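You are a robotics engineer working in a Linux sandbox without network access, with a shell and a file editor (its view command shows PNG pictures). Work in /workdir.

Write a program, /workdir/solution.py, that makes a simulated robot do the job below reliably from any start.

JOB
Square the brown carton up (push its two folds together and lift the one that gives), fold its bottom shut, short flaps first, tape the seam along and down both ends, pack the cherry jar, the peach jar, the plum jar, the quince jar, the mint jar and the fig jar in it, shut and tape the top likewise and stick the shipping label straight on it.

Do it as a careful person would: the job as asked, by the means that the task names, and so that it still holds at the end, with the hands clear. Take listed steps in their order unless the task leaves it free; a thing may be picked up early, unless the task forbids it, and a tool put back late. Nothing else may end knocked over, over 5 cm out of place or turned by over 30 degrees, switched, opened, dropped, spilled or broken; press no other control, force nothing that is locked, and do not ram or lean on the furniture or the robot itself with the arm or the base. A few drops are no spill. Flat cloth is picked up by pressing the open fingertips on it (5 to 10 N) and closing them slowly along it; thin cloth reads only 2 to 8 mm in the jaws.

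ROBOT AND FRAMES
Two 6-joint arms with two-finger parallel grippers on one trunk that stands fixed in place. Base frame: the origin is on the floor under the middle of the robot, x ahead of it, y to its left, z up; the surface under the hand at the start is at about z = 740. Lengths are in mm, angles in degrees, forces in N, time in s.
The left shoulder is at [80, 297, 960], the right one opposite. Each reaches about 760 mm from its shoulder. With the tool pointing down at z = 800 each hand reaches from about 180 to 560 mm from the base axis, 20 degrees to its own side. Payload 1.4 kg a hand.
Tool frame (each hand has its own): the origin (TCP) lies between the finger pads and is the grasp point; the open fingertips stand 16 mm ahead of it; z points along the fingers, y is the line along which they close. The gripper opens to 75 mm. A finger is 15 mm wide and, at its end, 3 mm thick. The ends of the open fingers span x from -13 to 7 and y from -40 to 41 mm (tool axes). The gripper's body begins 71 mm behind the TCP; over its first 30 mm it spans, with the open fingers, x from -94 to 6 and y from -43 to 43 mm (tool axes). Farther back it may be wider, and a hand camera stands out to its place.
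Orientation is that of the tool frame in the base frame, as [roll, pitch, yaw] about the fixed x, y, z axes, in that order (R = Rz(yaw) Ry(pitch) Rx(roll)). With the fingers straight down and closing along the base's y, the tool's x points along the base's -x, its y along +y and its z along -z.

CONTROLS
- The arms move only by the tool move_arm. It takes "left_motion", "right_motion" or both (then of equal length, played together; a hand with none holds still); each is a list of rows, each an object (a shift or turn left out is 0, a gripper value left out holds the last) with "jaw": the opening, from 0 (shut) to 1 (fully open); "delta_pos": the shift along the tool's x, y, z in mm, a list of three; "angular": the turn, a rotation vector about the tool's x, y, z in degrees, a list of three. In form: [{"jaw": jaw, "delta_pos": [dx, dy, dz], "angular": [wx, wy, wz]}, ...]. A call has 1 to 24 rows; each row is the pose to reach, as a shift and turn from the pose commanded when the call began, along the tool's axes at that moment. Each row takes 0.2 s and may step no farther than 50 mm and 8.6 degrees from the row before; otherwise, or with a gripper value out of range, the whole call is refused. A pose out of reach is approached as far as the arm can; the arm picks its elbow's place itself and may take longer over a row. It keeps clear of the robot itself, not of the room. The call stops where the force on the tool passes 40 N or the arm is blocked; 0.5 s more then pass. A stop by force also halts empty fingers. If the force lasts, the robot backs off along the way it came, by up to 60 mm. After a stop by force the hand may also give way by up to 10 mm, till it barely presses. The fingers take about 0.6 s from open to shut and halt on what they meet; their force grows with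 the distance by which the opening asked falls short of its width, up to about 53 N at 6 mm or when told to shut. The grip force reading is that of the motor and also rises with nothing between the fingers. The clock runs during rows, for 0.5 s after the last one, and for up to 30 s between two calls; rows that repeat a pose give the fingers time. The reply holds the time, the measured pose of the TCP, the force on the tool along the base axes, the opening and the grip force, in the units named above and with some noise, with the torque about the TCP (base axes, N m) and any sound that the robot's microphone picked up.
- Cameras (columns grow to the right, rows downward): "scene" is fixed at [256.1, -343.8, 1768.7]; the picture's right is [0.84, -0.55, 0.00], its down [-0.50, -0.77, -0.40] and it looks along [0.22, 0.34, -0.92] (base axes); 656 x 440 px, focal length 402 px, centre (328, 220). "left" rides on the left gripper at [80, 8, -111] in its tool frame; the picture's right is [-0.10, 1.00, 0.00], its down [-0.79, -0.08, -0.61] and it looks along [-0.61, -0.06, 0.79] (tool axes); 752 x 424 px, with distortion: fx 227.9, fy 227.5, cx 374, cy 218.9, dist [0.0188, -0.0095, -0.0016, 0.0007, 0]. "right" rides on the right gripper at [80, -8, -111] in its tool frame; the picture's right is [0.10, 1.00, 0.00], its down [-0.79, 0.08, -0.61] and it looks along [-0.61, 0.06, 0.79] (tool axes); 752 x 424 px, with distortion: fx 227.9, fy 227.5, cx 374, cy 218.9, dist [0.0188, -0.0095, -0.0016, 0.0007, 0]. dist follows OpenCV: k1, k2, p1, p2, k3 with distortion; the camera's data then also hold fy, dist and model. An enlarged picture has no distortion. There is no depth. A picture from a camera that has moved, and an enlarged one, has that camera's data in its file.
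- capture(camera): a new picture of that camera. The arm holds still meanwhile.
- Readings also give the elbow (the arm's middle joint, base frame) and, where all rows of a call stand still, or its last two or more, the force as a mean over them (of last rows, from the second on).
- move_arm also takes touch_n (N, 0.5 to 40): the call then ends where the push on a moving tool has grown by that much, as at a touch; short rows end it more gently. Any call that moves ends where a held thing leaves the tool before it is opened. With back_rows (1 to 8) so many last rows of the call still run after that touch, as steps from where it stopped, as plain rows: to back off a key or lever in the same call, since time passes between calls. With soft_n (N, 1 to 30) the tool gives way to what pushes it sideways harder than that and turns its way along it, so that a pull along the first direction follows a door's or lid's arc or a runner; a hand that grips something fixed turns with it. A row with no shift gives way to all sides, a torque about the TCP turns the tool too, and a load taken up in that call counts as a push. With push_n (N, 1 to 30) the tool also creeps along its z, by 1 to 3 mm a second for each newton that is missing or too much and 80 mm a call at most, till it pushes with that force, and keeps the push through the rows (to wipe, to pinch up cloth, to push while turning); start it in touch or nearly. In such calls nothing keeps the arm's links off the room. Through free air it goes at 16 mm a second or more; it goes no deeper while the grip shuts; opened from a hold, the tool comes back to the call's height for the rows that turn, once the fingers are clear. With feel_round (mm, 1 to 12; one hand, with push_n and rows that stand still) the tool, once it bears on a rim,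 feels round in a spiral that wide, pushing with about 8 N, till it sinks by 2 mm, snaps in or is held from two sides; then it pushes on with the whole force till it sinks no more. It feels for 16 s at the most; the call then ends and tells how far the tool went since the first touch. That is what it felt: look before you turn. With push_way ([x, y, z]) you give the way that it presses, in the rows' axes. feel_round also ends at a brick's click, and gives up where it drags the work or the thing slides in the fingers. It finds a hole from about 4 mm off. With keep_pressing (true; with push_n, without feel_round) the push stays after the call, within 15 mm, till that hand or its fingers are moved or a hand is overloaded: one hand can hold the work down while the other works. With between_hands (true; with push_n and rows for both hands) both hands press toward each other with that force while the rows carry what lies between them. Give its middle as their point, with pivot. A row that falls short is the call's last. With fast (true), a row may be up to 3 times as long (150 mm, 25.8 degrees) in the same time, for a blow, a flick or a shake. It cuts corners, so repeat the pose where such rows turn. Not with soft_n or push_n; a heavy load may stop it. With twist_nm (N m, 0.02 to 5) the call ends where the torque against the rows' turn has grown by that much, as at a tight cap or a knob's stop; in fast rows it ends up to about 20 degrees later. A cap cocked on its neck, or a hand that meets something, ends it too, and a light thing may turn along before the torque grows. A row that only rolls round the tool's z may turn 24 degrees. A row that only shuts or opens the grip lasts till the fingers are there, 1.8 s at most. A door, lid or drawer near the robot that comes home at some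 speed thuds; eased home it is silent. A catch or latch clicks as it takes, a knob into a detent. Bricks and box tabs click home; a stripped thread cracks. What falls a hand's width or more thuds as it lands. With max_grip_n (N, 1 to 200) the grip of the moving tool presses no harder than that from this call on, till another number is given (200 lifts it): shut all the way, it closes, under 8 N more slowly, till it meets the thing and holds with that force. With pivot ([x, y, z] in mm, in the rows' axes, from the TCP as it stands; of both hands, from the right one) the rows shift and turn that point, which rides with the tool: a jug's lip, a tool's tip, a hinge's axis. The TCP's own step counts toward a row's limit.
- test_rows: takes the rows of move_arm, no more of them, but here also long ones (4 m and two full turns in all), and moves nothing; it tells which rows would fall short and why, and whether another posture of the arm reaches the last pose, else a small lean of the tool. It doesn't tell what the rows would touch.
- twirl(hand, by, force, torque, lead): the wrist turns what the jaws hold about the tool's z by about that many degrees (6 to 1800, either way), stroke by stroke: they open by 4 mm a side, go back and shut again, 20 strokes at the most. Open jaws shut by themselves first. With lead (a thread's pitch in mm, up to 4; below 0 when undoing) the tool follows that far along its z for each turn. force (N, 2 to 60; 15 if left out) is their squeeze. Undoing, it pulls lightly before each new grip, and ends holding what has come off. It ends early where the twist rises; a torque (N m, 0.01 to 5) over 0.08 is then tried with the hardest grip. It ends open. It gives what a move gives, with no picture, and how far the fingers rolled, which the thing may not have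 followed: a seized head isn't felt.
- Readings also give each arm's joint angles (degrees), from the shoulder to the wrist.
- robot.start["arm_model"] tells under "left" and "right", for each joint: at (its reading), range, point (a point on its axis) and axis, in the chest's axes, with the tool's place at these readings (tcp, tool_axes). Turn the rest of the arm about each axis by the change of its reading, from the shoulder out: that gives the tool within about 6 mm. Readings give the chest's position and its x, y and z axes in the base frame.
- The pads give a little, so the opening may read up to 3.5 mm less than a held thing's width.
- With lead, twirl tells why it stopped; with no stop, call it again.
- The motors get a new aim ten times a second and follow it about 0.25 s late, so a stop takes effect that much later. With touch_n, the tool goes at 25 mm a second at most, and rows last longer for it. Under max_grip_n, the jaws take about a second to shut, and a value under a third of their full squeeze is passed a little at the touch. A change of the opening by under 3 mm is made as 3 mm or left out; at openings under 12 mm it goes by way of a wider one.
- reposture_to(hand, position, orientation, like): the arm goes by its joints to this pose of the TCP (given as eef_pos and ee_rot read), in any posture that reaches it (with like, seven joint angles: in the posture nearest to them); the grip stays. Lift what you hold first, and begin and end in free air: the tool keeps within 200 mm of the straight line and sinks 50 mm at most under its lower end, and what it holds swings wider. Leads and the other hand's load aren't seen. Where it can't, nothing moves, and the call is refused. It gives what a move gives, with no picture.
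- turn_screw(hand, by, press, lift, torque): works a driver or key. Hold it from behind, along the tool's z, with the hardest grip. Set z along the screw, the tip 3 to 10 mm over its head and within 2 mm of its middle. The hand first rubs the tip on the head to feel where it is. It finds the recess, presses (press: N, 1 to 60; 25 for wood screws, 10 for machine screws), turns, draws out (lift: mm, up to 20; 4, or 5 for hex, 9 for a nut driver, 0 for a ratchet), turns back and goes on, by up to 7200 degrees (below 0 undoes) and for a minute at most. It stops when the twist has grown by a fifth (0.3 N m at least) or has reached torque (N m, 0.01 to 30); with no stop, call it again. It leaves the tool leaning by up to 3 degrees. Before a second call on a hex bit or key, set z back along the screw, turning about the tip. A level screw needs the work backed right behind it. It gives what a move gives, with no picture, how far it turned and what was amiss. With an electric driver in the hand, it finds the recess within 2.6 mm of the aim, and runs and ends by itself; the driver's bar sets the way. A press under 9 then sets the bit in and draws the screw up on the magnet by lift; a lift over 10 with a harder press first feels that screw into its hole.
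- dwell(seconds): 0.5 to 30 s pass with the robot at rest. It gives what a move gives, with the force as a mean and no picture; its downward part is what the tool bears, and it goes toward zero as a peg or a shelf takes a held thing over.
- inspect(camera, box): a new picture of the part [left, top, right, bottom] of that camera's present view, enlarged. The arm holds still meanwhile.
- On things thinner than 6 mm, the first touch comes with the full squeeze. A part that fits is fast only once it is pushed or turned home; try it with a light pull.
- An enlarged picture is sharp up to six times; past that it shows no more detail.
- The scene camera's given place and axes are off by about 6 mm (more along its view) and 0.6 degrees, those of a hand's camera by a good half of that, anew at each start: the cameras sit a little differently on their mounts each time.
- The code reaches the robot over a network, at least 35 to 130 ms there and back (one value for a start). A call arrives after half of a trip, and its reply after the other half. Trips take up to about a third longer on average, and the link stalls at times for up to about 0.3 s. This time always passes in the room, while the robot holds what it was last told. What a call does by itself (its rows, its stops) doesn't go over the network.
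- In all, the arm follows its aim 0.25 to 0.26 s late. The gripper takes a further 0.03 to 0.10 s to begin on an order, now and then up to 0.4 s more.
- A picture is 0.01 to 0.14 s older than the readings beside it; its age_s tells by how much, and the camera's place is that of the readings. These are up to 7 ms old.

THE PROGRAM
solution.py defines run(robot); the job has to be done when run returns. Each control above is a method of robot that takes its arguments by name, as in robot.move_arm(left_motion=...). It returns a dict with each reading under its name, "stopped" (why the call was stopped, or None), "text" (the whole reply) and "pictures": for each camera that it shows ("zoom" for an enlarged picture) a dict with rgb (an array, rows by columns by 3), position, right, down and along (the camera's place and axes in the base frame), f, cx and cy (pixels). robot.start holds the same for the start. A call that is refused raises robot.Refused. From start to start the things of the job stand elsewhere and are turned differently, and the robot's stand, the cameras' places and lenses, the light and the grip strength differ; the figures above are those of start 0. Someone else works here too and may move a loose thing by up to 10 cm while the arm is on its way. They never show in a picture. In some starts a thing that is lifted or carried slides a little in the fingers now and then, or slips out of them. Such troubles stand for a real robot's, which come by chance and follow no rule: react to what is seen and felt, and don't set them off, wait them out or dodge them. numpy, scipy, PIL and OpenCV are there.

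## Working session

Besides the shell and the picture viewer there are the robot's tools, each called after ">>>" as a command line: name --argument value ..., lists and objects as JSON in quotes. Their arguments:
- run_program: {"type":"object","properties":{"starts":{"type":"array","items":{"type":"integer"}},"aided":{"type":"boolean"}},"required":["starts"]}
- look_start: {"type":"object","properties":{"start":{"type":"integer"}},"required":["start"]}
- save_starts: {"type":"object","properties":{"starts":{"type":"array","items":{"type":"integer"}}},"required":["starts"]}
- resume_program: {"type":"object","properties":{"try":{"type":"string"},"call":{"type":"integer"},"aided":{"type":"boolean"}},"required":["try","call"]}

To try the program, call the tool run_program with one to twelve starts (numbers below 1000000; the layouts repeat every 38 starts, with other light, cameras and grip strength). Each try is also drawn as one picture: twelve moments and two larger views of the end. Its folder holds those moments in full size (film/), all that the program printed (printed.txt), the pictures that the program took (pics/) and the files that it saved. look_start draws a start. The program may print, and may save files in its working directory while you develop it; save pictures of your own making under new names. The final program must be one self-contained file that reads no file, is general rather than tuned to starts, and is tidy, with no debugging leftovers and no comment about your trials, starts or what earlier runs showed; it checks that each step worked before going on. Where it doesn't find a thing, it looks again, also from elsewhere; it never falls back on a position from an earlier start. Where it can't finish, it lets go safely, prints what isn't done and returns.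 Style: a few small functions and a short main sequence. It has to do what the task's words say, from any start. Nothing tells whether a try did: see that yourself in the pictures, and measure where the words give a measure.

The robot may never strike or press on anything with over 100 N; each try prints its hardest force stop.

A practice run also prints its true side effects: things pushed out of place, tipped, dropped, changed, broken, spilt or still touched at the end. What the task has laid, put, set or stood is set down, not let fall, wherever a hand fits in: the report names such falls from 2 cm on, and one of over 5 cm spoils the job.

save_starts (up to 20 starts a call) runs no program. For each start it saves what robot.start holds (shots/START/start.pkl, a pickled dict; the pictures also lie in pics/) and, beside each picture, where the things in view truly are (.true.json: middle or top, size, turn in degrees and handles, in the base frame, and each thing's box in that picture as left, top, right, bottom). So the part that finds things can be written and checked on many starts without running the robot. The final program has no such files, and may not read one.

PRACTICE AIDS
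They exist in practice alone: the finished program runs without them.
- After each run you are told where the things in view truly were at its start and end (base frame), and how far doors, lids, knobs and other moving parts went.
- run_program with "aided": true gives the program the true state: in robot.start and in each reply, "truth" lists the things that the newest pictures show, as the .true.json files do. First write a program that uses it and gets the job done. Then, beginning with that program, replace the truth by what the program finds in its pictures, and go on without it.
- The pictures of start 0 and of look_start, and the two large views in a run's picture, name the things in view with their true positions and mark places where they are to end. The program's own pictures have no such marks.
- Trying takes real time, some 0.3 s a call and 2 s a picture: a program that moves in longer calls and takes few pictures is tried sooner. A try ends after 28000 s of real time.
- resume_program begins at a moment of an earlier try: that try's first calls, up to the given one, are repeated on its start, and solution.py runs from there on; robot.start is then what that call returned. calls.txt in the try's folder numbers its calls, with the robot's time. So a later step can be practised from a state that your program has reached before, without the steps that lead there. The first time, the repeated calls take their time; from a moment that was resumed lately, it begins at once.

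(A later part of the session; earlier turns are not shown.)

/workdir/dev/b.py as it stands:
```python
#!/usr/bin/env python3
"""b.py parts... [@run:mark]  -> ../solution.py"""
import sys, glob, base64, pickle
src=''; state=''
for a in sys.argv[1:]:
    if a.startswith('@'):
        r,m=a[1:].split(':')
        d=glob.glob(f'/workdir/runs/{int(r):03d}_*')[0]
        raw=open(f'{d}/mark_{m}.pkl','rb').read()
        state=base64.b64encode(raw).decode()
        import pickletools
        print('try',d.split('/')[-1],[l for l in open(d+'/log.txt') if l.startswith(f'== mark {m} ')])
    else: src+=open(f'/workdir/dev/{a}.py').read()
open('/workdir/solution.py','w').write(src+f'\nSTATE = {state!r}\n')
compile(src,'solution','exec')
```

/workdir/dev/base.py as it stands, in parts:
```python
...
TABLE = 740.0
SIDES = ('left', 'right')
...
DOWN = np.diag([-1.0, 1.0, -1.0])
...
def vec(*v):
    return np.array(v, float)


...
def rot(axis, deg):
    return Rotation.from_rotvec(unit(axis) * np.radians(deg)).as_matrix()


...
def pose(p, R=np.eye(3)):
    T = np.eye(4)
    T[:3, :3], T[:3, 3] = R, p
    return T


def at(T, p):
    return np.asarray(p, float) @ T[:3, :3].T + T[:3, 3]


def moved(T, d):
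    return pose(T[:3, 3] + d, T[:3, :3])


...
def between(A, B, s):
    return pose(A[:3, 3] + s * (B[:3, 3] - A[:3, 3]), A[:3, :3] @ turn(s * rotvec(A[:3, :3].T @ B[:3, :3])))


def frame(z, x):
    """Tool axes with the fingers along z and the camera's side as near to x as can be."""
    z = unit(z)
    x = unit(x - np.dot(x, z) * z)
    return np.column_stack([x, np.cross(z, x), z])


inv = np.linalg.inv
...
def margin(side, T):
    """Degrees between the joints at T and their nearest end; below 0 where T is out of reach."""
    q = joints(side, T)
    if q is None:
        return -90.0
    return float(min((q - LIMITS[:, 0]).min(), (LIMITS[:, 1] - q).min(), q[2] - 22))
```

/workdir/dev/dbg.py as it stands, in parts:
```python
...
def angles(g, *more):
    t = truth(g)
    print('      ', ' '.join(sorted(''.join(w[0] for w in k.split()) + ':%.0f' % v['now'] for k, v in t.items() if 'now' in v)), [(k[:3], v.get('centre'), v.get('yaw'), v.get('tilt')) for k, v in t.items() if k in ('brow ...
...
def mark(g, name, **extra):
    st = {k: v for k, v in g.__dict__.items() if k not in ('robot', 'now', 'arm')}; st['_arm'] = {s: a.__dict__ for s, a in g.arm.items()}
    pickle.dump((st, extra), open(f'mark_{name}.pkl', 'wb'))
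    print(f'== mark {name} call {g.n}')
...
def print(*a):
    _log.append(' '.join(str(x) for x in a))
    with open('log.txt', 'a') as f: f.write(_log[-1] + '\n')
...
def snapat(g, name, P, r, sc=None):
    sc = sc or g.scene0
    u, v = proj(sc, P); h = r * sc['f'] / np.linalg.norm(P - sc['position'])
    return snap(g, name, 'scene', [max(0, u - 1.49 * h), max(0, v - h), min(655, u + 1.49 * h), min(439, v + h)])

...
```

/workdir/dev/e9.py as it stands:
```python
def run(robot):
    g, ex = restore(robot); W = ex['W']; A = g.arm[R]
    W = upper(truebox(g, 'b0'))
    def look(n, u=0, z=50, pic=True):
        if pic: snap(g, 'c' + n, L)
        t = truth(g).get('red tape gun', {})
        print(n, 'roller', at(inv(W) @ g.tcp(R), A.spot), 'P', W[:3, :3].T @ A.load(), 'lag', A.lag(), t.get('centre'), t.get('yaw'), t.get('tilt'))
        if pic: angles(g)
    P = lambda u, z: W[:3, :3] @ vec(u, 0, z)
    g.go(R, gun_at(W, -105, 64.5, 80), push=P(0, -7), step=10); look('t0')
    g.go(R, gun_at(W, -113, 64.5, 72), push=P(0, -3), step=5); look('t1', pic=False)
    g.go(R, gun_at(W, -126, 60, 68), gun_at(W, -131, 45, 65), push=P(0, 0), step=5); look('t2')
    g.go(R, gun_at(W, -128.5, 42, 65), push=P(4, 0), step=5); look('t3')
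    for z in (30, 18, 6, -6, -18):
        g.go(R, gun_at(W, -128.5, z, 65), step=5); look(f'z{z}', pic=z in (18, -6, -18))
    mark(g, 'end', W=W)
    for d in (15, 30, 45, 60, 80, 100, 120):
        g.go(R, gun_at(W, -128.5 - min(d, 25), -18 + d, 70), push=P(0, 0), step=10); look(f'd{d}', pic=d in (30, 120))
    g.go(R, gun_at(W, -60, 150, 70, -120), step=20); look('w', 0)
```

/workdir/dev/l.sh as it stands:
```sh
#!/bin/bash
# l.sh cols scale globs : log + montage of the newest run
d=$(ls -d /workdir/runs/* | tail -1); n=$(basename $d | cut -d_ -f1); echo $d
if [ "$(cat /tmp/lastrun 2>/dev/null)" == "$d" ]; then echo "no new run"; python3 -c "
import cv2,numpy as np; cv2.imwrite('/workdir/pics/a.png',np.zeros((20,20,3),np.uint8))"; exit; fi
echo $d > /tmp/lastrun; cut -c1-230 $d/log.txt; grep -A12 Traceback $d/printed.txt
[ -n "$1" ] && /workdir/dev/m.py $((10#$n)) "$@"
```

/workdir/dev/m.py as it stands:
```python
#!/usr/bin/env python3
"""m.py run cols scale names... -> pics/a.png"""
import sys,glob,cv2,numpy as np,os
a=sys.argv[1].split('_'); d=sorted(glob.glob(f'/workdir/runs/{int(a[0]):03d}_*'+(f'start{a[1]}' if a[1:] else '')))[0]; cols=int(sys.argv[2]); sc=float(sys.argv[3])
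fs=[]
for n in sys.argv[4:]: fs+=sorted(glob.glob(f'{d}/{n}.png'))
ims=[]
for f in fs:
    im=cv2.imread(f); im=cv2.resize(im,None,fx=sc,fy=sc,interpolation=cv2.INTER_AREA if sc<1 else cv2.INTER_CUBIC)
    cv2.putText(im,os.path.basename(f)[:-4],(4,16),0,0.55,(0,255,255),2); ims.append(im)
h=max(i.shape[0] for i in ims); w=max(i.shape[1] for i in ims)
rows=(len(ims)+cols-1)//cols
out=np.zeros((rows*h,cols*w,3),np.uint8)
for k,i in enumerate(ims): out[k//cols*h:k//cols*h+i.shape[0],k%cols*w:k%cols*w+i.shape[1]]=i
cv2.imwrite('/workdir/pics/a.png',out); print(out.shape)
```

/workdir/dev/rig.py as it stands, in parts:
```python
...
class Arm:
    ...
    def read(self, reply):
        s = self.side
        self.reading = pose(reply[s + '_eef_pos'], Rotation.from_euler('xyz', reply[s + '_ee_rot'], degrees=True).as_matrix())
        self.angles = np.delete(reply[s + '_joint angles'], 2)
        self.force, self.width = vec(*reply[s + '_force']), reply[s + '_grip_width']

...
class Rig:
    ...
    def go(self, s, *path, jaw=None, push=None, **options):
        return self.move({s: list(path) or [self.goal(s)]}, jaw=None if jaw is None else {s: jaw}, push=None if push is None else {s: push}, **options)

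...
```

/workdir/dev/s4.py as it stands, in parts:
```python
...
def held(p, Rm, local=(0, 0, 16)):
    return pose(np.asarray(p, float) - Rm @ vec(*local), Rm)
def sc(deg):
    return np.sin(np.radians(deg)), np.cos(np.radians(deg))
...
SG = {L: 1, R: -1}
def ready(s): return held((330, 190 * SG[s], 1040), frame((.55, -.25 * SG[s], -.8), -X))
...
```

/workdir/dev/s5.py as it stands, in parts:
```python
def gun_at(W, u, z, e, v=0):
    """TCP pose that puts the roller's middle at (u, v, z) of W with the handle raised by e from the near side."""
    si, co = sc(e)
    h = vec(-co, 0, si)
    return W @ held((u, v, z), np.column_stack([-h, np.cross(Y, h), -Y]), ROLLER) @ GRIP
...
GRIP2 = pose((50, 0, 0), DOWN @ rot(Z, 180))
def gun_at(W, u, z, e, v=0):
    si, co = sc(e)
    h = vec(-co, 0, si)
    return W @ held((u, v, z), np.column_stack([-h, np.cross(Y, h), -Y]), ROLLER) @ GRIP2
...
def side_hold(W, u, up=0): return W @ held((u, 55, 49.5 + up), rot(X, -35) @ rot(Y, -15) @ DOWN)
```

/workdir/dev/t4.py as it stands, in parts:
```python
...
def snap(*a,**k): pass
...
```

View /workdir/pics/a.png

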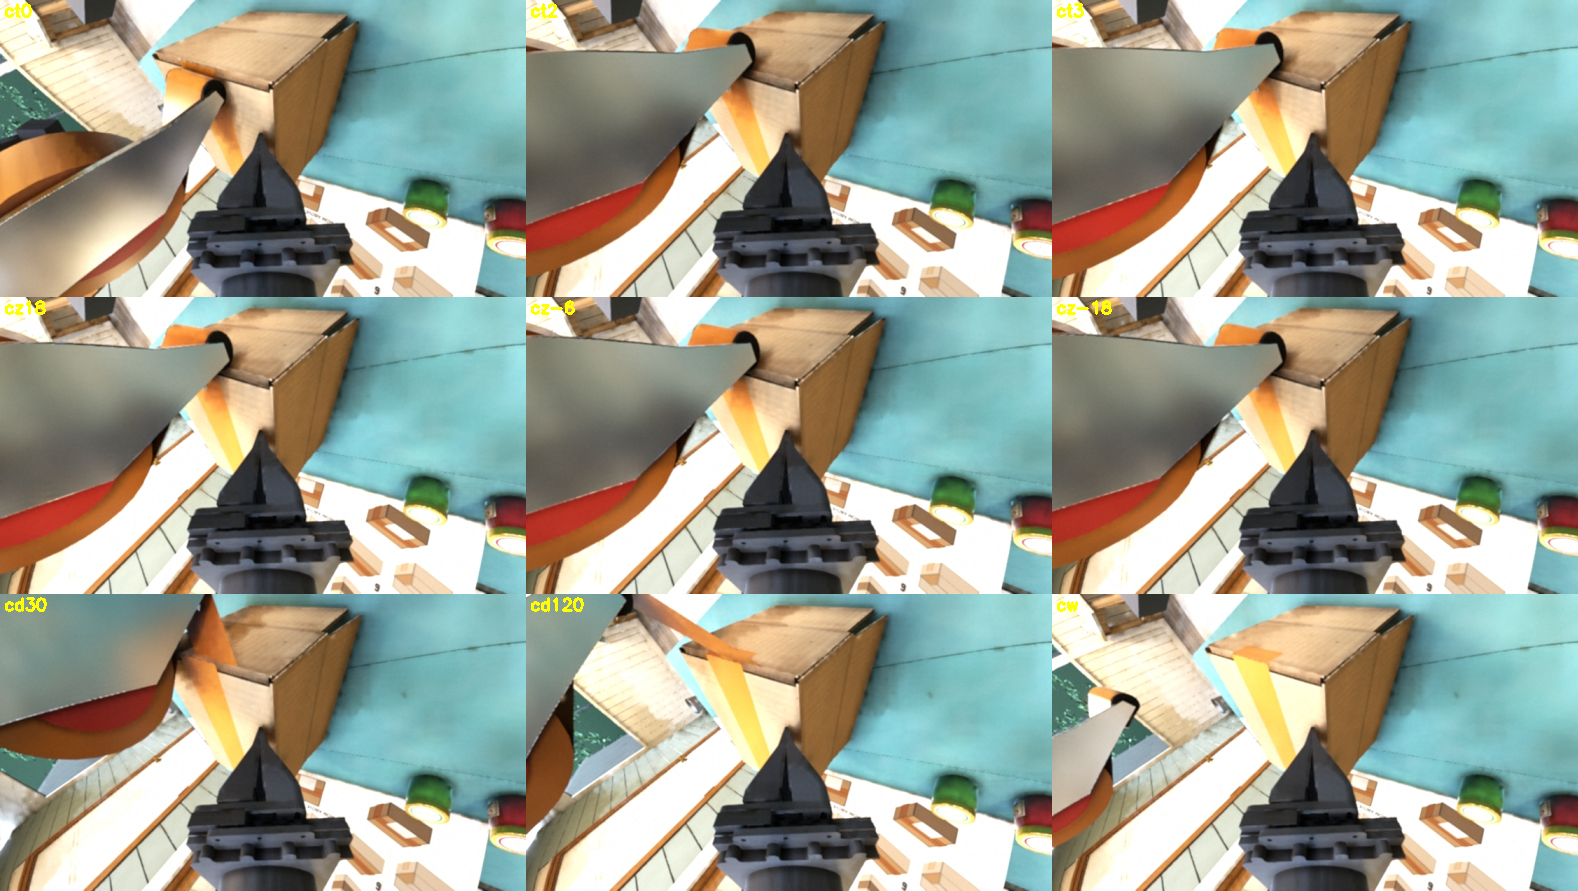

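```bash
cd /workdir/dev
python3 - <<'EOF'
s=open('e9.py').read()
i=s.index("    g.go(R, gun_at(W, -105")
s=s[:i]+'''    g.go(R, gun_at(W, -105, 64.5, 80), push=P(0, -7), step=10); look('t0', pic=False)
    g.go(R, gun_at(W, -113, 64.5, 72), push=P(0, -2), step=5); look('t1', pic=False)
    g.go(R, gun_at(W, -130, 66, 68), gun_at(W, -140, 50, 62), gun_at(W, -140, 30, 60), push=P(0, 0), step=8); look('t2')
    g.go(R, gun_at(W, -128.5, 30, 60), push=P(4, 0), step=5); look('t3')
    for z in (18, 6, -6, -18):
        g.go(R, gun_at(W, -128.5, z, 60), step=5); look(f'z{z}', pic=z in (6, -18))
    for e in (66, 72, 78, 84):
        g.go(R, gun_at(W, -128.5, -18, e), step=5); look(f'e{e}', pic=e in (72, 84))
    for d in (20, 40, 60, 80, 100):
        g.go(R, gun_at(W, -128.5 - d, -18 + d * .5, 80), push=P(0, 0), step=10); look(f'd{d}', pic=d in (40,))
    g.go(R, gun_at(W, -160, 90, 70), gun_at(W, -60, 120, 70), step=20); look('w', 0)
    g.go(R, gun_at(W, 140, 100, 85), gun_at(W, 150, 0, 85))
    for e in (85, 78, 71, 64):
        g.go(R, gun_at(W, 128.5, 0, e), push=P(-3, 0), step=5); look(f'f{e}', pic=False)
    snapat(g, 'f', at(W, (110, 0, 40)), 110)
'''
open('e9.py','w').write(s)
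EOF
./b.py base rig calv dbg s4 s5 e9 @37:top
```

```text
try 037_start37 ['== mark top call 166\n']
```

>>> resume_program --try "037_start37" --call 166 --aided true

```text
start 37: the program ran to its end; ended at 417 s after 33 calls; force stops 0; side effects: post carton front bottom is still touched; post tape gun is still touched; picture: runs/039_start37/film.png
truly, at the start (base frame, mm): brown carton middle [440.0, 110.0, 742.0], turned -90.0 degrees; cherry jar middle [634.0, 268.0, 770.0], turned 34.0 degrees; brown carton inside top [400.0, 110.0, 818.0], turned -90.0 degrees; peach jar middle [479.0, 336.0, 770.0], turned -90.0 degrees; plum jar middle [425.0, 478.0, 770.0], turned -170.0 degrees; quince jar middle [345.0, 316.0, 770.0], turned 68.0 degrees; mint jar middle [628.0, 180.0, 770.0], turned 109.0 degrees; fig jar middle [629.0, 368.0, 770.0], turned 34.0 degrees; shipping label middle [525.0, -390.0, 815.0], turned -90.0 degrees; brown carton back bottom flap middle [356.0, -40.0, 751.0], turned to 0.0 degrees (shut 90.0, open 0.0); brown carton right bottom flap middle [360.0, -75.0, 744.0], turned to -0.0 degrees (shut 90.0, open 0.0); brown carton left bottom flap middle [360.0, 145.0, 748.0], turned to 0.0 degrees (shut 90.0, open 0.0); brown carton front bottom flap middle [356.0, 110.0, 742.0], turned to 0.0 degrees (shut 90.0, open 0.0); brown carton back wall middle [440.0, -40.0, 751.0], turned to 178.0 degrees (shut 90.0, open 0.0); brown carton right wall middle [440.0, -75.0, 744.0], turned to 2.0 degrees (shut 90.0, open 0.0); brown carton left wall middle [440.0, 145.0, 748.0], turned to 2.0 degrees (shut 90.0, open 0.0)
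truly, at the end (base frame, mm): brown carton middle [461.0, 36.0, 861.0], turned 160.0 degrees; cherry jar middle [634.0, 268.0, 770.0], turned 34.0 degrees; brown carton inside top [435.0, -36.0, 901.0], turned 160.0 degrees; plum jar middle [425.0, 478.0, 770.0], turned -170.0 degrees; mint jar middle [628.0, 180.0, 770.0], turned 109.0 degrees; shipping label middle [525.0, -390.0, 815.0], turned -90.0 degrees; brown carton front bottom flap middle [448.0, 1.0, 907.0], turned to 90.3 degrees (shut 90.0, open 0.0); red tape gun middle [547.0, -73.0, 1003.0], turned -17.0 degrees; brown carton right bottom flap middle [365.0, -11.0, 903.0], turned to 90.0 degrees (shut 90.0, open 0.0); brown carton right wall middle [329.0, 2.0, 861.0], turned to 89.7 degrees (shut 90.0, open 0.0); brown carton back bottom flap middle [421.0, -72.0, 907.0], turned to 90.1 degrees (shut 90.0, open 0.0); brown carton left bottom flap middle [504.0, -60.0, 903.0], turned to 90.0 degrees (shut 90.0, open 0.0); brown carton front top flap middle [462.0, 40.0, 777.0], turned to -6.0 degrees (shut 90.0, open 0.0); brown carton right top flap middle [329.0, 2.0, 781.0], turned to -0.0 degrees (shut 90.0, open 0.0); brown carton back wall middle [409.0, -108.0, 861.0], turned to 90.3 degrees (shut 90.0, open 0.0); brown carton left wall middle [540.0, -73.0, 861.0], turned to 89.7 degrees (shut 90.0, open 0.0)
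truly, parts that move: brown carton back bottom flap turns from 90 (shut) to 0 (open) degrees: 0 at the start, 0 to 90.4 on the way, 90.1 at the end; brown carton right bottom flap turns from 90 (shut) to 0 (open) degrees: -0 at the start, -0 to 90.8 on the way, 90 at the end; brown carton left bottom flap turns from 90 (shut) to 0 (open) degrees: 0 at the start, 0 to 90.8 on the way, 90 at the end; brown carton front bottom flap turns from 90 (shut) to 0 (open) degrees: 0 at the start, 0 to 90.3 on the way, 90.3 at the end; brown carton back wall turns from 90 (shut) to 0 (open) degrees: 178 at the start, 90.3 to 178 on the way, 90.3 at the end; brown carton right wall turns from 90 (shut) to 0 (open) degrees: 2 at the start, 2 to 89.7 on the way, 89.7 at the end; brown carton left wall turns from 90 (shut) to 0 (open) degrees: 2 at the start, 2 to 89.7 on the way, 89.7 at the end; brown carton front top flap turns from 90 (shut) to 0 (open) degrees: -5.2 at the start, -7.9 to -4.9 on the way, -6 at the end
```

```bash
cd /workdir/dev; ./l.sh 3 0.7 ct2 ct3 cz6 cz-18 ce72 ce84 cd40 cw f | grep -v bbf
```

```text
/workdir/runs/039_start37
       box [429.  -31.9 861. ] x [ 94. -35.  -0.] z [  -0.    0. -100.]
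   >> ['heard: rip, rip']
t0 roller [-101.8    1.6   64.3] P [ 0.1 -5.2 -4.2] lag [-0.1  0.   0.6  4.9 -0.1 -0.2] [357.0, -2.0, 1069.0] -16.0 91
t1 roller [-108.1   -1.5   63.9] P [ 0.2 -0.9 -2. ] lag [ 0.2 -0.5  0.5  0.5  0.3 -0.5] [331.0, 6.0, 1070.0] -19.0 90
t2 roller [-145.8  -13.1   13.5] P [ 3.   7.5 -2.4] lag [-0.2 -0.2  0.1 -5.8  0.3 -2.6] [273.0, 24.0, 1020.0] -24.0 88
   >> ['heard: snap']
t3 roller [-133.    -9.6   15.1] P [ 5.5  6.  -1.5] lag [-0.6 -0.2 -0.2 -5.5  1.6 -6. ] [280.0, 24.0, 1020.0] -22.0 88
z18 roller [-133.4   -6.9    7.2] P [ 6.8  9.1 -4.5] lag [-0.7 -0.1  0.1 -5.5  1.7 -6. ] [280.0, 25.0, 1012.0] -21.0 88
z6 roller [-133.5   -5.4   -3.9] P [ 5.4  4.7 -1.4] lag [-0.6 -0.2 -0.1 -4.7  2.1 -5.9] [280.0, 26.0, 1001.0] -20.0 89
z-6 roller [-133.6    4.3   -3. ] P [ 6.2  4.5 -3.1] lag [-0.3  0.4  0.4 -3.6  3.5 -5.8] [280.0, 30.0, 1001.0] -15.0 91
z-18 roller [-130.5    8.5  -10.9] P [ 2.5 -5.8  3.6] lag [-0.   0.1  0.3 -2.4  4.  -5. ] [281.0, 32.0, 993.0] -13.0 92
e66 roller [-138.2   12.6   -6. ] P [ 3.  -7.5  2.2] lag [-0.4 -0.1 -0.1  0.6  3.6 -4.5] [292.0, 28.0, 998.0] -10.0 93
e72 roller [-141.6   16.3   -1.1] P [ 4.8 -5.7 -0.4] lag [-0.5  0.1  0.2  0.9  4.2 -5.4] [304.0, 25.0, 1003.0] -7.0 93
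e78 roller [-145.5   18.8    2.4] P [ 6.4 -7.3 -1.5] lag [-0.5 -0.  -0.   2.6  5.  -6.7] [314.0, 22.0, 1006.0] 0.0 93
e84 roller [-137.7   25.5   14.2] P [ 6.1 -5.7 -3.2] lag [-0.6  0.1 -0.   2.7  3.9 -6.7] [333.0, 17.0, 1015.0] 21.0 95
d20 roller [-150.2   10.     2.2] P [  1.1 -12.5   5.4] lag [ 0.  -0.7  0.2  1.5  2.3 -1.3] [312.0, 22.0, 1004.0] 3.0 94
d40 roller [-170.5  -13.1  -12.1] P [ 0.4 -1.3  3.2] lag [ 0.3 -0.6 -0.3 -3.3  0.7 -1. ] [295.0, 17.0, 991.0] -20.0 90
d60 roller [-190.3  -11.8   -3.2] P [  0.2 -11.6  11.9] lag [ 0.  -1.2 -0.3 -2.8  0.8 -1. ] [276.0, 26.0, 1001.0] -19.0 90
d80 roller [-211.   -12.4    6.7] P [ 0.2 -9.9 10.3] lag [-0.2 -0.9 -0.6 -2.7  0.5 -0.9] [257.0, 32.0, 1011.0] -19.0 90
d100 roller [-229.4  -12.3   16.4] P [ 0.2 -9.8 10.1] lag [-0.2 -0.9 -0.6 -2.5  0.3 -0.9] [239.0, 39.0, 1020.0] -19.0 90
w roller [-65.9 -11.8 100.2] P [-0.7 -2.7  4.4] lag [ 0.  -0.5 -0.9 -2.6 -1.  -1.7] [371.0, -8.0, 1109.0] -18.0 90
   >> ['heard: rip, snap']
f85 roller [133.3  -0.5  -4.1] P [-3.9 -0.6  3.4] lag [ 0.2 -0.6 -0.  -0.4 -2.4  4.5] [592.0, -87.0, 996.0] 10.0 93
f78 roller [132.3  -3.6  -5. ] P [-2.7  1.5  1.8] lag [ 0.2 -0.4  0.2 -1.8 -1.7  2.8] [574.0, -81.0, 999.0] -10.0 92
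f71 roller [133.9  -4.9  -6.5] P [-3.1  0.5  2.2] lag [ 0.2 -0.6 -0.2 -1.  -2.8  1.8] [560.0, -77.0, 1000.0] -14.0 92
f64 roller [139.4  -5.6  -2.6] P [-3.3  2.1  1.3] lag [ 0.4 -0.7  0.6 -1.9 -3.   2.1] [547.0, -73.0, 1003.0] -17.0 92
(924, 1578, 3)
```

View /workdir/pics/a.png

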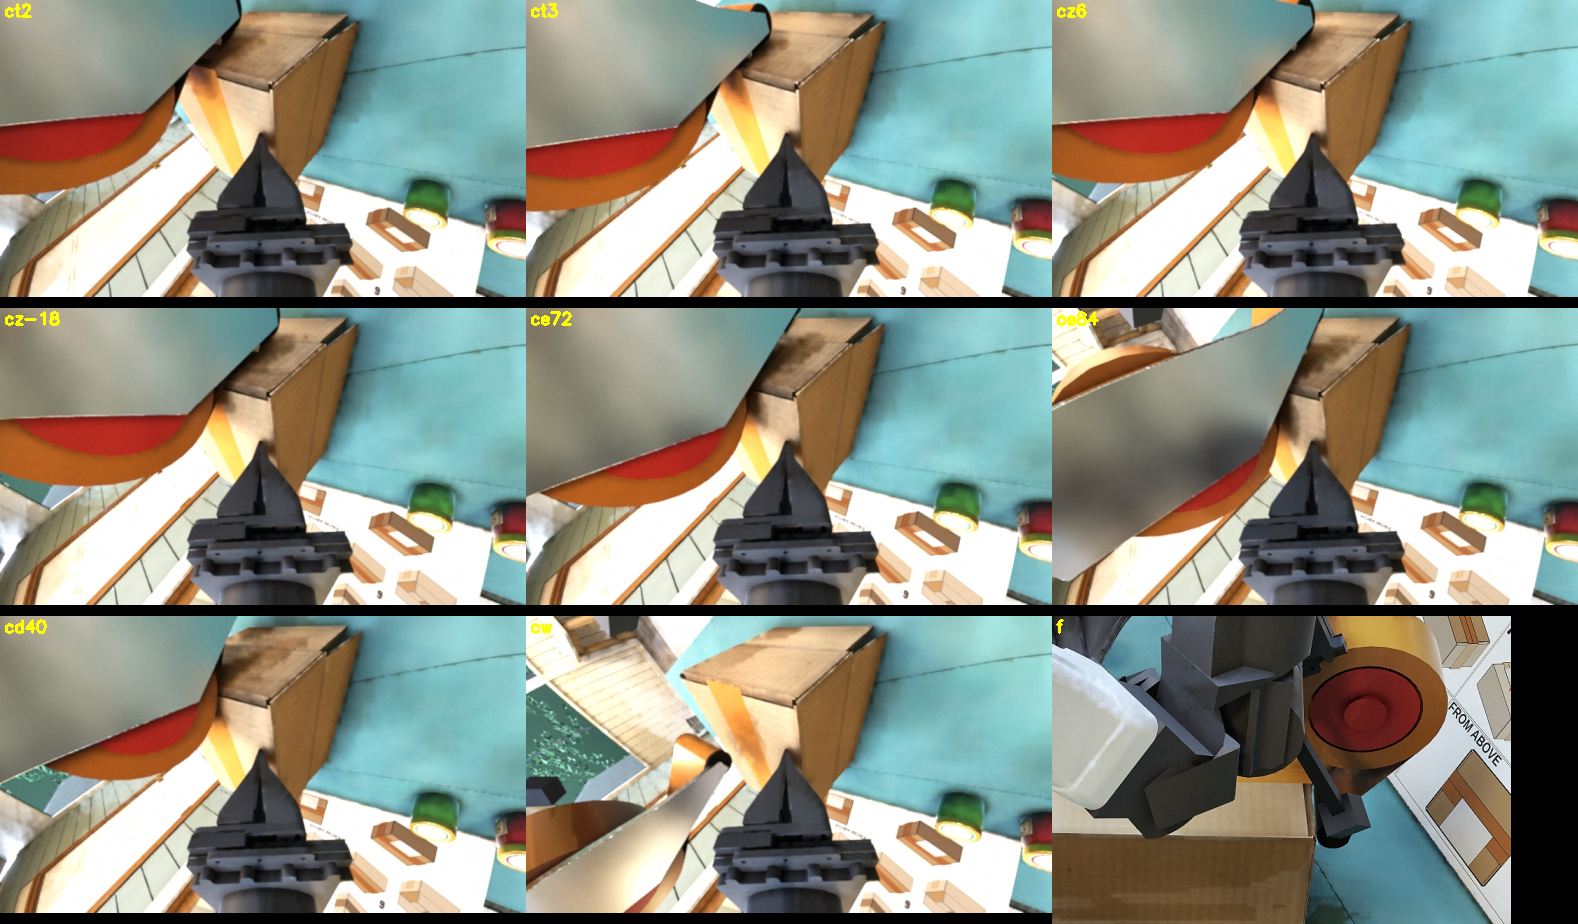

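```bash
cd /workdir/dev
python3 - <<'EOF'
s=open('e9.py').read()
i=s.index("    g.go(R, gun_at(W, -105")
s=s[:i]+'''    A.burden = (4.5, at(inv(GRIP2), (125, 15, 8)))
    g.go(R, gun_at(W, -105, 64.5, 75), push=P(0, -5), step=10); look('t0', pic=False)
    g.go(R, gun_at(W, -113, 64.5, 55), push=P(0, -2), step=8); look('t1', pic=False)
    g.go(R, gun_at(W, -128, 64, 48), gun_at(W, -136, 50, 42), gun_at(W, -136, 30, 42), push=P(0, 0), step=8); look('t2')
    g.go(R, gun_at(W, -128.5, 30, 42), push=P(3, 0), step=5); look('t3')
    for z in (18, 6, -6, -18):
        g.go(R, gun_at(W, -128.5, z, 42), step=5); look(f'z{z}', pic=z in (6, -18))
    for e in (47, 52, 57, 62, 67):
        g.go(R, gun_at(W, -128.5, -18, e), step=5); look(f'e{e}', pic=e in (52, 62))
    for d in (20, 60):
        g.go(R, gun_at(W, -128.5 - d, -18 + d * .5, 65), push=P(0, 0), step=10); look(f'd{d}', pic=d in (60,))
    g.go(R, gun_at(W, -170, 110, 70), gun_at(W, -60, 130, 70, -120), step=20); look('w', 0)
    g.go(L, side_hold(W, -50, 40), push=(0, 0, 0)); g.go(L, ready(L)); snap(g, 'z'); angles(g)
    mark(g, 'taped', W=W)
'''
open('e9.py','w').write(s)
EOF
./b.py base rig calv dbg s4 s5 e9 @37:top
```

```text
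try 037_start37 ['== mark top call 166\n']
```

>>> resume_program --try "037_start37" --call 166 --aided true

```text
start 37: the program ran to its end; ended at 411 s after 28 calls; force stops 0; side effects: post tape gun is still touched; picture: runs/040_start37/film.png
truly, at the start (base frame, mm): brown carton middle [440.0, 110.0, 742.0], turned -90.0 degrees; cherry jar middle [634.0, 268.0, 770.0], turned 34.0 degrees; brown carton inside top [400.0, 110.0, 818.0], turned -90.0 degrees; peach jar middle [479.0, 336.0, 770.0], turned -90.0 degrees; plum jar middle [425.0, 478.0, 770.0], turned -170.0 degrees; quince jar middle [345.0, 316.0, 770.0], turned 68.0 degrees; mint jar middle [628.0, 180.0, 770.0], turned 109.0 degrees; fig jar middle [629.0, 368.0, 770.0], turned 34.0 degrees; shipping label middle [525.0, -390.0, 815.0], turned -90.0 degrees; brown carton back bottom flap middle [356.0, -40.0, 751.0], turned to 0.0 degrees (shut 90.0, open 0.0); brown carton right bottom flap middle [360.0, -75.0, 744.0], turned to -0.0 degrees (shut 90.0, open 0.0); brown carton left bottom flap middle [360.0, 145.0, 748.0], turned to 0.0 degrees (shut 90.0, open 0.0); brown carton front bottom flap middle [356.0, 110.0, 742.0], turned to 0.0 degrees (shut 90.0, open 0.0); brown carton back wall middle [440.0, -40.0, 751.0], turned to 178.0 degrees (shut 90.0, open 0.0); brown carton right wall middle [440.0, -75.0, 744.0], turned to 2.0 degrees (shut 90.0, open 0.0); brown carton left wall middle [440.0, 145.0, 748.0], turned to 2.0 degrees (shut 90.0, open 0.0)
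truly, at the end (base frame, mm): brown carton middle [461.0, 42.0, 861.0], turned 161.0 degrees; cherry jar middle [634.0, 268.0, 770.0], turned 34.0 degrees; brown carton inside top [436.0, -30.0, 901.0], turned 161.0 degrees; quince jar middle [345.0, 316.0, 770.0], turned 68.0 degrees; mint jar middle [628.0, 180.0, 770.0], turned 109.0 degrees; fig jar middle [629.0, 368.0, 770.0], turned 34.0 degrees; shipping label middle [525.0, -390.0, 815.0], turned -90.0 degrees; red tape gun middle [323.0, -121.0, 1133.0], turned -18.0 degrees; brown carton right bottom flap middle [366.0, -6.0, 903.0], turned to 90.0 degrees (shut 90.0, open 0.0); brown carton right wall middle [330.0, 7.0, 861.0], turned to 89.7 degrees (shut 90.0, open 0.0); brown carton front bottom flap middle [449.0, 6.0, 907.0], turned to 90.3 degrees (shut 90.0, open 0.0); brown carton back bottom flap middle [423.0, -67.0, 907.0], turned to 90.2 degrees (shut 90.0, open 0.0); brown carton right top flap middle [330.0, 7.0, 782.0], turned to -0.0 degrees (shut 90.0, open 0.0); brown carton back wall middle [410.0, -103.0, 861.0], turned to 90.3 degrees (shut 90.0, open 0.0); brown carton left bottom flap middle [505.0, -55.0, 903.0], turned to 90.0 degrees (shut 90.0, open 0.0); brown carton front top flap middle [462.0, 43.0, 778.0], turned to -1.1 degrees (shut 90.0, open 0.0)
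truly, parts that move: brown carton back bottom flap turns from 90 (shut) to 0 (open) degrees: 0 at the start, 0 to 90.4 on the way, 90.2 at the end; brown carton right bottom flap turns from 90 (shut) to 0 (open) degrees: -0 at the start, -0 to 90.8 on the way, 90 at the end; brown carton left bottom flap turns from 90 (shut) to 0 (open) degrees: 0 at the start, 0 to 90.8 on the way, 90 at the end; brown carton front bottom flap turns from 90 (shut) to 0 (open) degrees: 0 at the start, 0 to 90.3 on the way, 90.3 at the end; brown carton back wall turns from 90 (shut) to 0 (open) degrees: 178 at the start, 90.3 to 178 on the way, 90.3 at the end; brown carton right wall turns from 90 (shut) to 0 (open) degrees: 2 at the start, 2 to 89.7 on the way, 89.7 at the end; brown carton left wall turns from 90 (shut) to 0 (open) degrees: 2 at the start, 2 to 89.7 on the way, 89.7 at the end; brown carton front top flap turns from 90 (shut) to 0 (open) degrees: -5.2 at the start, -5.5 to -1.1 on the way, -1.1 at the end
```

```bash
cd /workdir/dev; ./l.sh 3 0.6 ct2 ct3 cz-18 ce52 ce62 cw | grep -v bbf
```

```text
/workdir/runs/040_start37
       box [429.  -31.9 861. ] x [ 94. -35.  -0.] z [  -0.    0. -100.]
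   >> ['heard: rip, rip']
t0 roller [-103.7    1.6   64.8] P [-0.2 -5.  -2.2] lag [-0.3 -0.4  0.4  1.   0.1 -0.6] [344.0, 3.0, 1070.0] -18.0 91
t1 roller [-120.7   -2.6   56.8] P [ 1.2 -0.1 -0.2] lag [ 0.  -0.6  0.1 -4.2  0.9 -3.1] [285.0, 24.0, 1060.0] -19.0 90
t2 roller [-136.    -2.3   29.9] P [ 1.9  2.9 -0.9] lag [-0.2 -0.1  0.3 -5.6  0.1 -3. ] [238.0, 42.0, 1018.0] -20.0 90
   >> ['heard: rip']
t3 roller [-131.2    1.4   28.2] P [ 6.7  6.1 -3.4] lag [-0.6 -0.5 -0.1 -4.   0.8 -5.7] [242.0, 42.0, 1017.0] -18.0 90
z18 roller [-131.4    4.1   18.4] P [ 5.4  4.1 -2.1] lag [-0.5 -0.3  0.2 -4.6  1.3 -5.5] [242.0, 44.0, 1007.0] -18.0 90
z6 roller [-131.7    3.2    7.8] P [ 6.5  5.8 -3.2] lag [-0.6 -0.   0.  -4.6  1.3 -5.4] [241.0, 43.0, 995.0] -17.0 90
   >> ['heard: rip']
z-6 roller [-131.     6.5   -1.5] P [ 0.5 -3.7  3.1] lag [-0.   0.5  0.3 -5.2  2.4 -5.4] [242.0, 45.0, 985.0] -17.0 90
z-18 roller [-129.4    6.1  -14.7] P [-1.4 -7.2  5.1] lag [ 0.1  0.2  0.1 -4.6  2.7 -5.5] [242.0, 45.0, 972.0] -17.0 90
e47 roller [-130.6    0.7  -18.5] P [ 0.8 -2.3  0.9] lag [-0.   0.  -0.2 -3.3  1.6 -3.8] [255.0, 37.0, 976.0] -18.0 90
e52 roller [-132.6    6.1  -14.7] P [ 0.2 -5.1  1.5] lag [-0.2 -0.6 -0.3 -1.8  1.9 -3.5] [264.0, 36.0, 985.0] -16.0 92
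e57 roller [-137.2    9.7  -11.7] P [ -0.5 -10.7   4.9] lag [-0.1 -0.5 -0.1 -1.7  3.  -4. ] [273.0, 35.0, 992.0] -13.0 92
e62 roller [-135.    12.    -8.5] P [ -0.3 -11.6   4.7] lag [-0.5 -0.8 -0.6 -0.5  2.3 -3.5] [285.0, 31.0, 997.0] -11.0 93
e67 roller [-139.    14.2   -4.9] P [  1.8 -10.2   2.9] lag [-0.4 -0.5 -0.3 -0.4  2.8 -4.5] [295.0, 28.0, 1002.0] -7.0 94
d20 roller [-146.2    0.4   -7.7] P [-2.1 -9.3  6. ] lag [ 0.  -0.8 -0.3 -2.5  0.6 -1.9] [280.0, 27.0, 999.0] -18.0 91
d60 roller [-186.2   -1.2   10.7] P [-1.7 -8.5  5.5] lag [ 0.1 -0.7 -0.4 -2.6  0.8 -1.9] [242.0, 39.0, 1016.0] -19.0 90
   >> ['heard: snap']
w roller [ -69.9 -125.4  125.7] P [ 0.2  4.2 -2.4] lag [ 0.1  0.4 -0.7 -3.2 -0.6 -1.1] [323.0, -121.0, 1133.0] -18.0 90
== mark taped call 194
(508, 1353, 3)
```

View /workdir/pics/a.png

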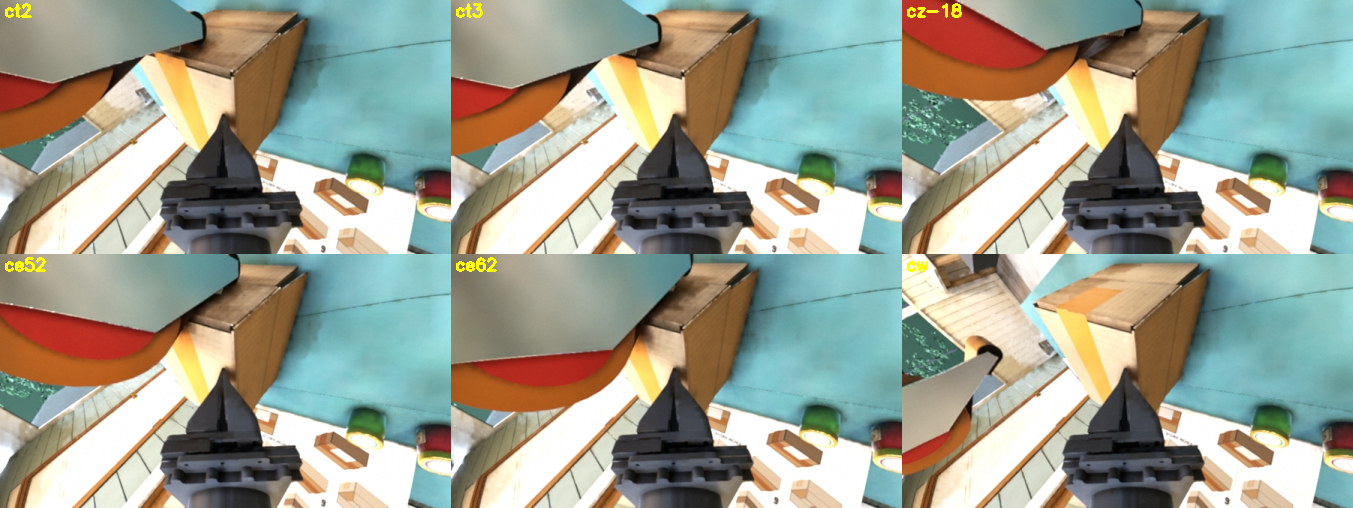

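```bash
cd /workdir/dev
cat > s6.py <<'EOF'
def hug(W, spot, beta, half, alpha=30, off=0):
    """Both hands' poses with the fingertips on two opposite walls (y = +-half of W); the wrists stand off toward beta (0 up, -90 near)."""
    d = rot(Y, beta) @ Z
    si, co = sc(alpha)
    return {s: W @ held(vec(spot[0], SG[s] * (half + off), spot[1]), frame(-SG[s] * co * Y - si * d, -d), (-8, 0, 16)) for s in SIDES}
def tumble(W, W2, size, s):
    """pose on the way from W to W2 turned a quarter about y, lifted clear of the table"""
    B = between(W, W2, s) @ pose((0, 0, 0), rot(Y, 90 * s))
    return moved(B, (0, 0, TABLE - min(at(B, size)[:, 2]) + 8 * np.sin(np.pi * s) ** .5))
def corners(lo, hi): return np.array([(x, y, z) for x in (lo[0], hi[0]) for y in (lo[1], hi[1]) for z in (lo[2], hi[2])], float)
EOF
cat > t7.py <<'EOF'
for f in 'base rig s4 s5 s6'.split(): exec(open(f+'.py').read())
np.set_printoptions(precision=0, suppress=True, linewidth=200)
S1=corners((-113.5,-78.5,-121.3),(113.5,78.5,49.5)); S2=corners((-121.3,-78.5,-113.5),(49.5,78.5,113.5))
for x,y,az in ((436,-30,-19),(436,0,0),(480,0,0),(480,0,-20),(520,0,0),(400,0,0)):
  for k,(S,spot,z0) in enumerate(((S1,(-30,8),861.3),(S2,(-30,0),853.5))):
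    out=[]
    for b0 in (-110,-100,-90,-80,-70):
        W=pose((x,y,z0),rot(Z,az)); m=[]
        for s in np.linspace(0,1,7):
            H=hug(tumble(W,W,S,s),spot,b0,78.5); m.append([margin(h,H[h]) for h in SIDES])
        out.append(np.min(m,0))
    print(x,y,az,k,out)
EOF
python3 t7.py
```

```text
436 -30 -19 0 [array([-43., -62.]), array([-30., -56.]), array([-14., -47.]), array([ -5., -34.]), array([-90., -17.])]
436 -30 -19 1 [array([-44., -63.]), array([-32., -58.]), array([-16., -50.]), array([  3., -38.]), array([-90., -23.])]
436 0 0 0 [array([-52., -52.]), array([-44., -44.]), array([-32., -32.]), array([-18., -18.]), array([-1., -1.])]
436 0 0 1 [array([-53., -53.]), array([-46., -46.]), array([-35., -35.]), array([-22., -22.]), array([-6., -6.])]
480 0 0 0 [array([-41., -41.]), array([-32., -32.]), array([-21., -21.]), array([-7., -7.]), array([8., 8.])]
480 0 0 1 [array([-43., -43.]), array([-34., -34.]), array([-24., -24.]), array([-11., -11.]), array([4., 4.])]
480 0 -20 0 [array([-42., -46.]), array([-26., -39.]), array([-90., -29.]), array([-90., -17.]), array([-90.,  -4.])]
480 0 -20 1 [array([-43., -47.]), array([-28., -41.]), array([ -7., -32.]), array([-90., -21.]), array([-90.,  -8.])]
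520 0 0 0 [array([-32., -32.]), array([-23., -23.]), array([-12., -12.]), array([1., 1.]), array([1., 1.])]
520 0 0 1 [array([-34., -34.]), array([-25., -25.]), array([-15., -15.]), array([-2., -2.]), array([12., 12.])]
400 0 0 0 [array([-61., -61.]), array([-54., -54.]), array([-44., -44.]), array([-29., -29.]), array([-10., -10.])]
400 0 0 1 [array([-62., -62.]), array([-56., -56.]), array([-47., -47.]), array([-33., -33.]), array([-16., -16.])]
```

```bash
cd /workdir/dev; cat > fast.py <<'EOF'
for f in 'base rig s4 s5 s6'.split(): exec(open('/workdir/dev/'+f+'.py').read())
np.set_printoptions(precision=0, suppress=True, linewidth=220)
import math
def ikq(T,s):
    sg=1 if s=='left' else -1
    wx=-44*T[0,0]-166.3*T[0,2]+T[0,3]-60; wy=-44*T[1,0]-166.3*T[1,2]+T[1,3]-300*sg; wz=-44*T[2,0]-166.3*T[2,2]+T[2,3]-960
    rr=math.hypot(wx,wy); c,sn=wx/rr,wy/rr
    zx=c*T[0,2]+sn*T[1,2]; zy=-sn*T[0,2]+c*T[1,2]; zz=T[2,2]; xx=c*T[0,0]+sn*T[1,0]
    n=math.hypot(zx,zz)+1e-9; ux,uz=zx/n,zz/n
    r,h=rr-74*ux-20,wz-74*uz; fore=252.24; cc=(r*r+h*h-264**2-fore**2)/(2*264*fore)
    if cc>1: return -15-(cc-1)*100,(wx+60,wy+300*sg,wz+960)
    b=math.acos(max(cc,-1)); q2=math.degrees(math.atan2(r,h)-math.atan2(fore*math.sin(b),264+fore*cc)); q3=math.degrees(b)+13.76
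    pitch=math.degrees(math.atan2(-ux,-uz)); lean=math.degrees(math.asin(max(-1,min(1,zy)))); q4=(pitch-q2-q3+360)%360-180
    roll=math.degrees(math.acos(max(-1,min(1,xx*uz-T[2,0]*ux))))
    return min(88-abs(q4),175-q3,(q3-28)/1.5,82-abs(lean),118-roll,q2+88,118-q2),(wx+60,wy+300*sg,wz+960)
def mg(T,s):
    m,w=ikq(T,s)
    return min(m,max(w[0]-175,w[2]-975)/3)
EOF
cat > t7.py <<'EOF'
exec(open('fast.py').read())
PATH=((142,-10,85),(128,70,82),(0,64,78),(-113,64,55),(-138,30,43),(-128,-10,43),(-128,10,62))
import sys
for gam in (0,12):
  GRIP2=pose((52,0,0),rot(Y,-gam)@DOWN@rot(Z,180)); loc=[gun_at(np.eye(4),*p) for p in PATH]
  for zc in (861.2,789.5):
    for az in (-40,-30,-20,-10):
        print('gam',gam,'zc',zc,'az',az,end=' | ')
        for y in (-90,-30,30,90):
            print('y',y,end=': ')
            for x in range(430,551,30):
                W=pose((x,y,zc),rot(Z,az)); print('%3d'%min(mg(W@P,R) for P in loc),end='')
            print(end=' | ')
        print()
EOF
python3 t7.py
```

```text
gam 0 zc 861.2 az -40 | y -90:  17 17 17 17 22 | y -30:  17 17 17 17 22 | y 30:  17 17 17 17 22 | y 90:  17 17 17 17 22 | 
gam 0 zc 861.2 az -30 | y -90:  12 14 17 17 20 | y -30:  17 17 17 17 20 | y 30:  17 17 17 17 16 | y 90:  17 17 17 17  8 | 
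gam 0 zc 861.2 az -20 | y -90:   3  5  8 12  7 | y -30:  13 15 17 17  3 | y 30:  17 17 17 13-17 | y 90:  17 17 17  3-29 | 
gam 0 zc 861.2 az -10 | y -90:  -2  0  3  4-29 | y -30:   5  8 10 -1-34 | y 30:  16 17 10-21-43 | y 90:  17 14 -7-35-57 | 
gam 0 zc 789.5 az -40 | y -90:  -6 -6  2  4  6 | y -30:  -6 -6  2  9 13 | y 30:  -6 -6  2  9 19 | y 90:  -6 -6  2  9 19 | 
gam 0 zc 789.5 az -30 | y -90:  -9 -7 -5 -2  0 | y -30:  -6 -6  0  4  6 | y 30:  -6 -6  0  7 14 | y 90:  -6 -6  0  7 17 | 
gam 0 zc 789.5 az -20 | y -90: -20-16-12 -9 -5 | y -30:  -8 -6 -4 -1  0 | y 30:  -6 -6  2  5  7 | y 90:  -6 -6  2  9-17 | 
gam 0 zc 789.5 az -10 | y -90: -39-26-18-13-21 | y -30: -16-13-10 -6-25 | y 30:  -6 -4 -2  0-34 | y 90:  -6 -2  5-25-48 | 
gam 12 zc 861.2 az -40 | y -90:  25 25 25 25 21 | y -30:  25 25 25 25 20 | y 30:  25 25 25 25 16 | y 90:  25 25 25 19  7 | 
gam 12 zc 861.2 az -30 | y -90:  20 22 24 18  5 | y -30:  25 25 25 17  3 | y 30:  25 25 23 13-16 | y 90:  25 25 17  3-28 | 
gam 12 zc 861.2 az -20 | y -90:  11 12 14 -4-34 | y -30:  21 22 14 -7-35 | y 30:  25 21 10-21-42 | y 90:  23 14 -4-33-54 | 
gam 12 zc 861.2 az -10 | y -90:   5  6-23-44-67 | y -30:  12 10-22-43-65 | y 30:  18  4-28-49-71 | y 90:  10-20-40-61-84 | 
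gam 12 zc 789.5 az -40 | y -90:   1  1  1  8 16 | y -30:   1  1  1  8 16 | y 30:   1  1  1  8 16 | y 90:   1  1  1  8 16 | 
gam 12 zc 789.5 az -30 | y -90:   1  1  1  5 14 | y -30:   1  1  1  5 14 | y 30:   1  1  1  5 14 | y 90:   1  1  1  5  7 | 
gam 12 zc 789.5 az -20 | y -90:   1  1  1  6  0 | y -30:   1  1  1  6  0 | y 30:   1  1  1  6-19 | y 90:   1  1  1  2-31 | 
gam 12 zc 789.5 az -10 | y -90:  -8 -5 -1-21-45 | y -30:   1  1  1-20-44 | y 30:   1  1  1-26-50 | y 90:   1  1-17-39-62 | 
```

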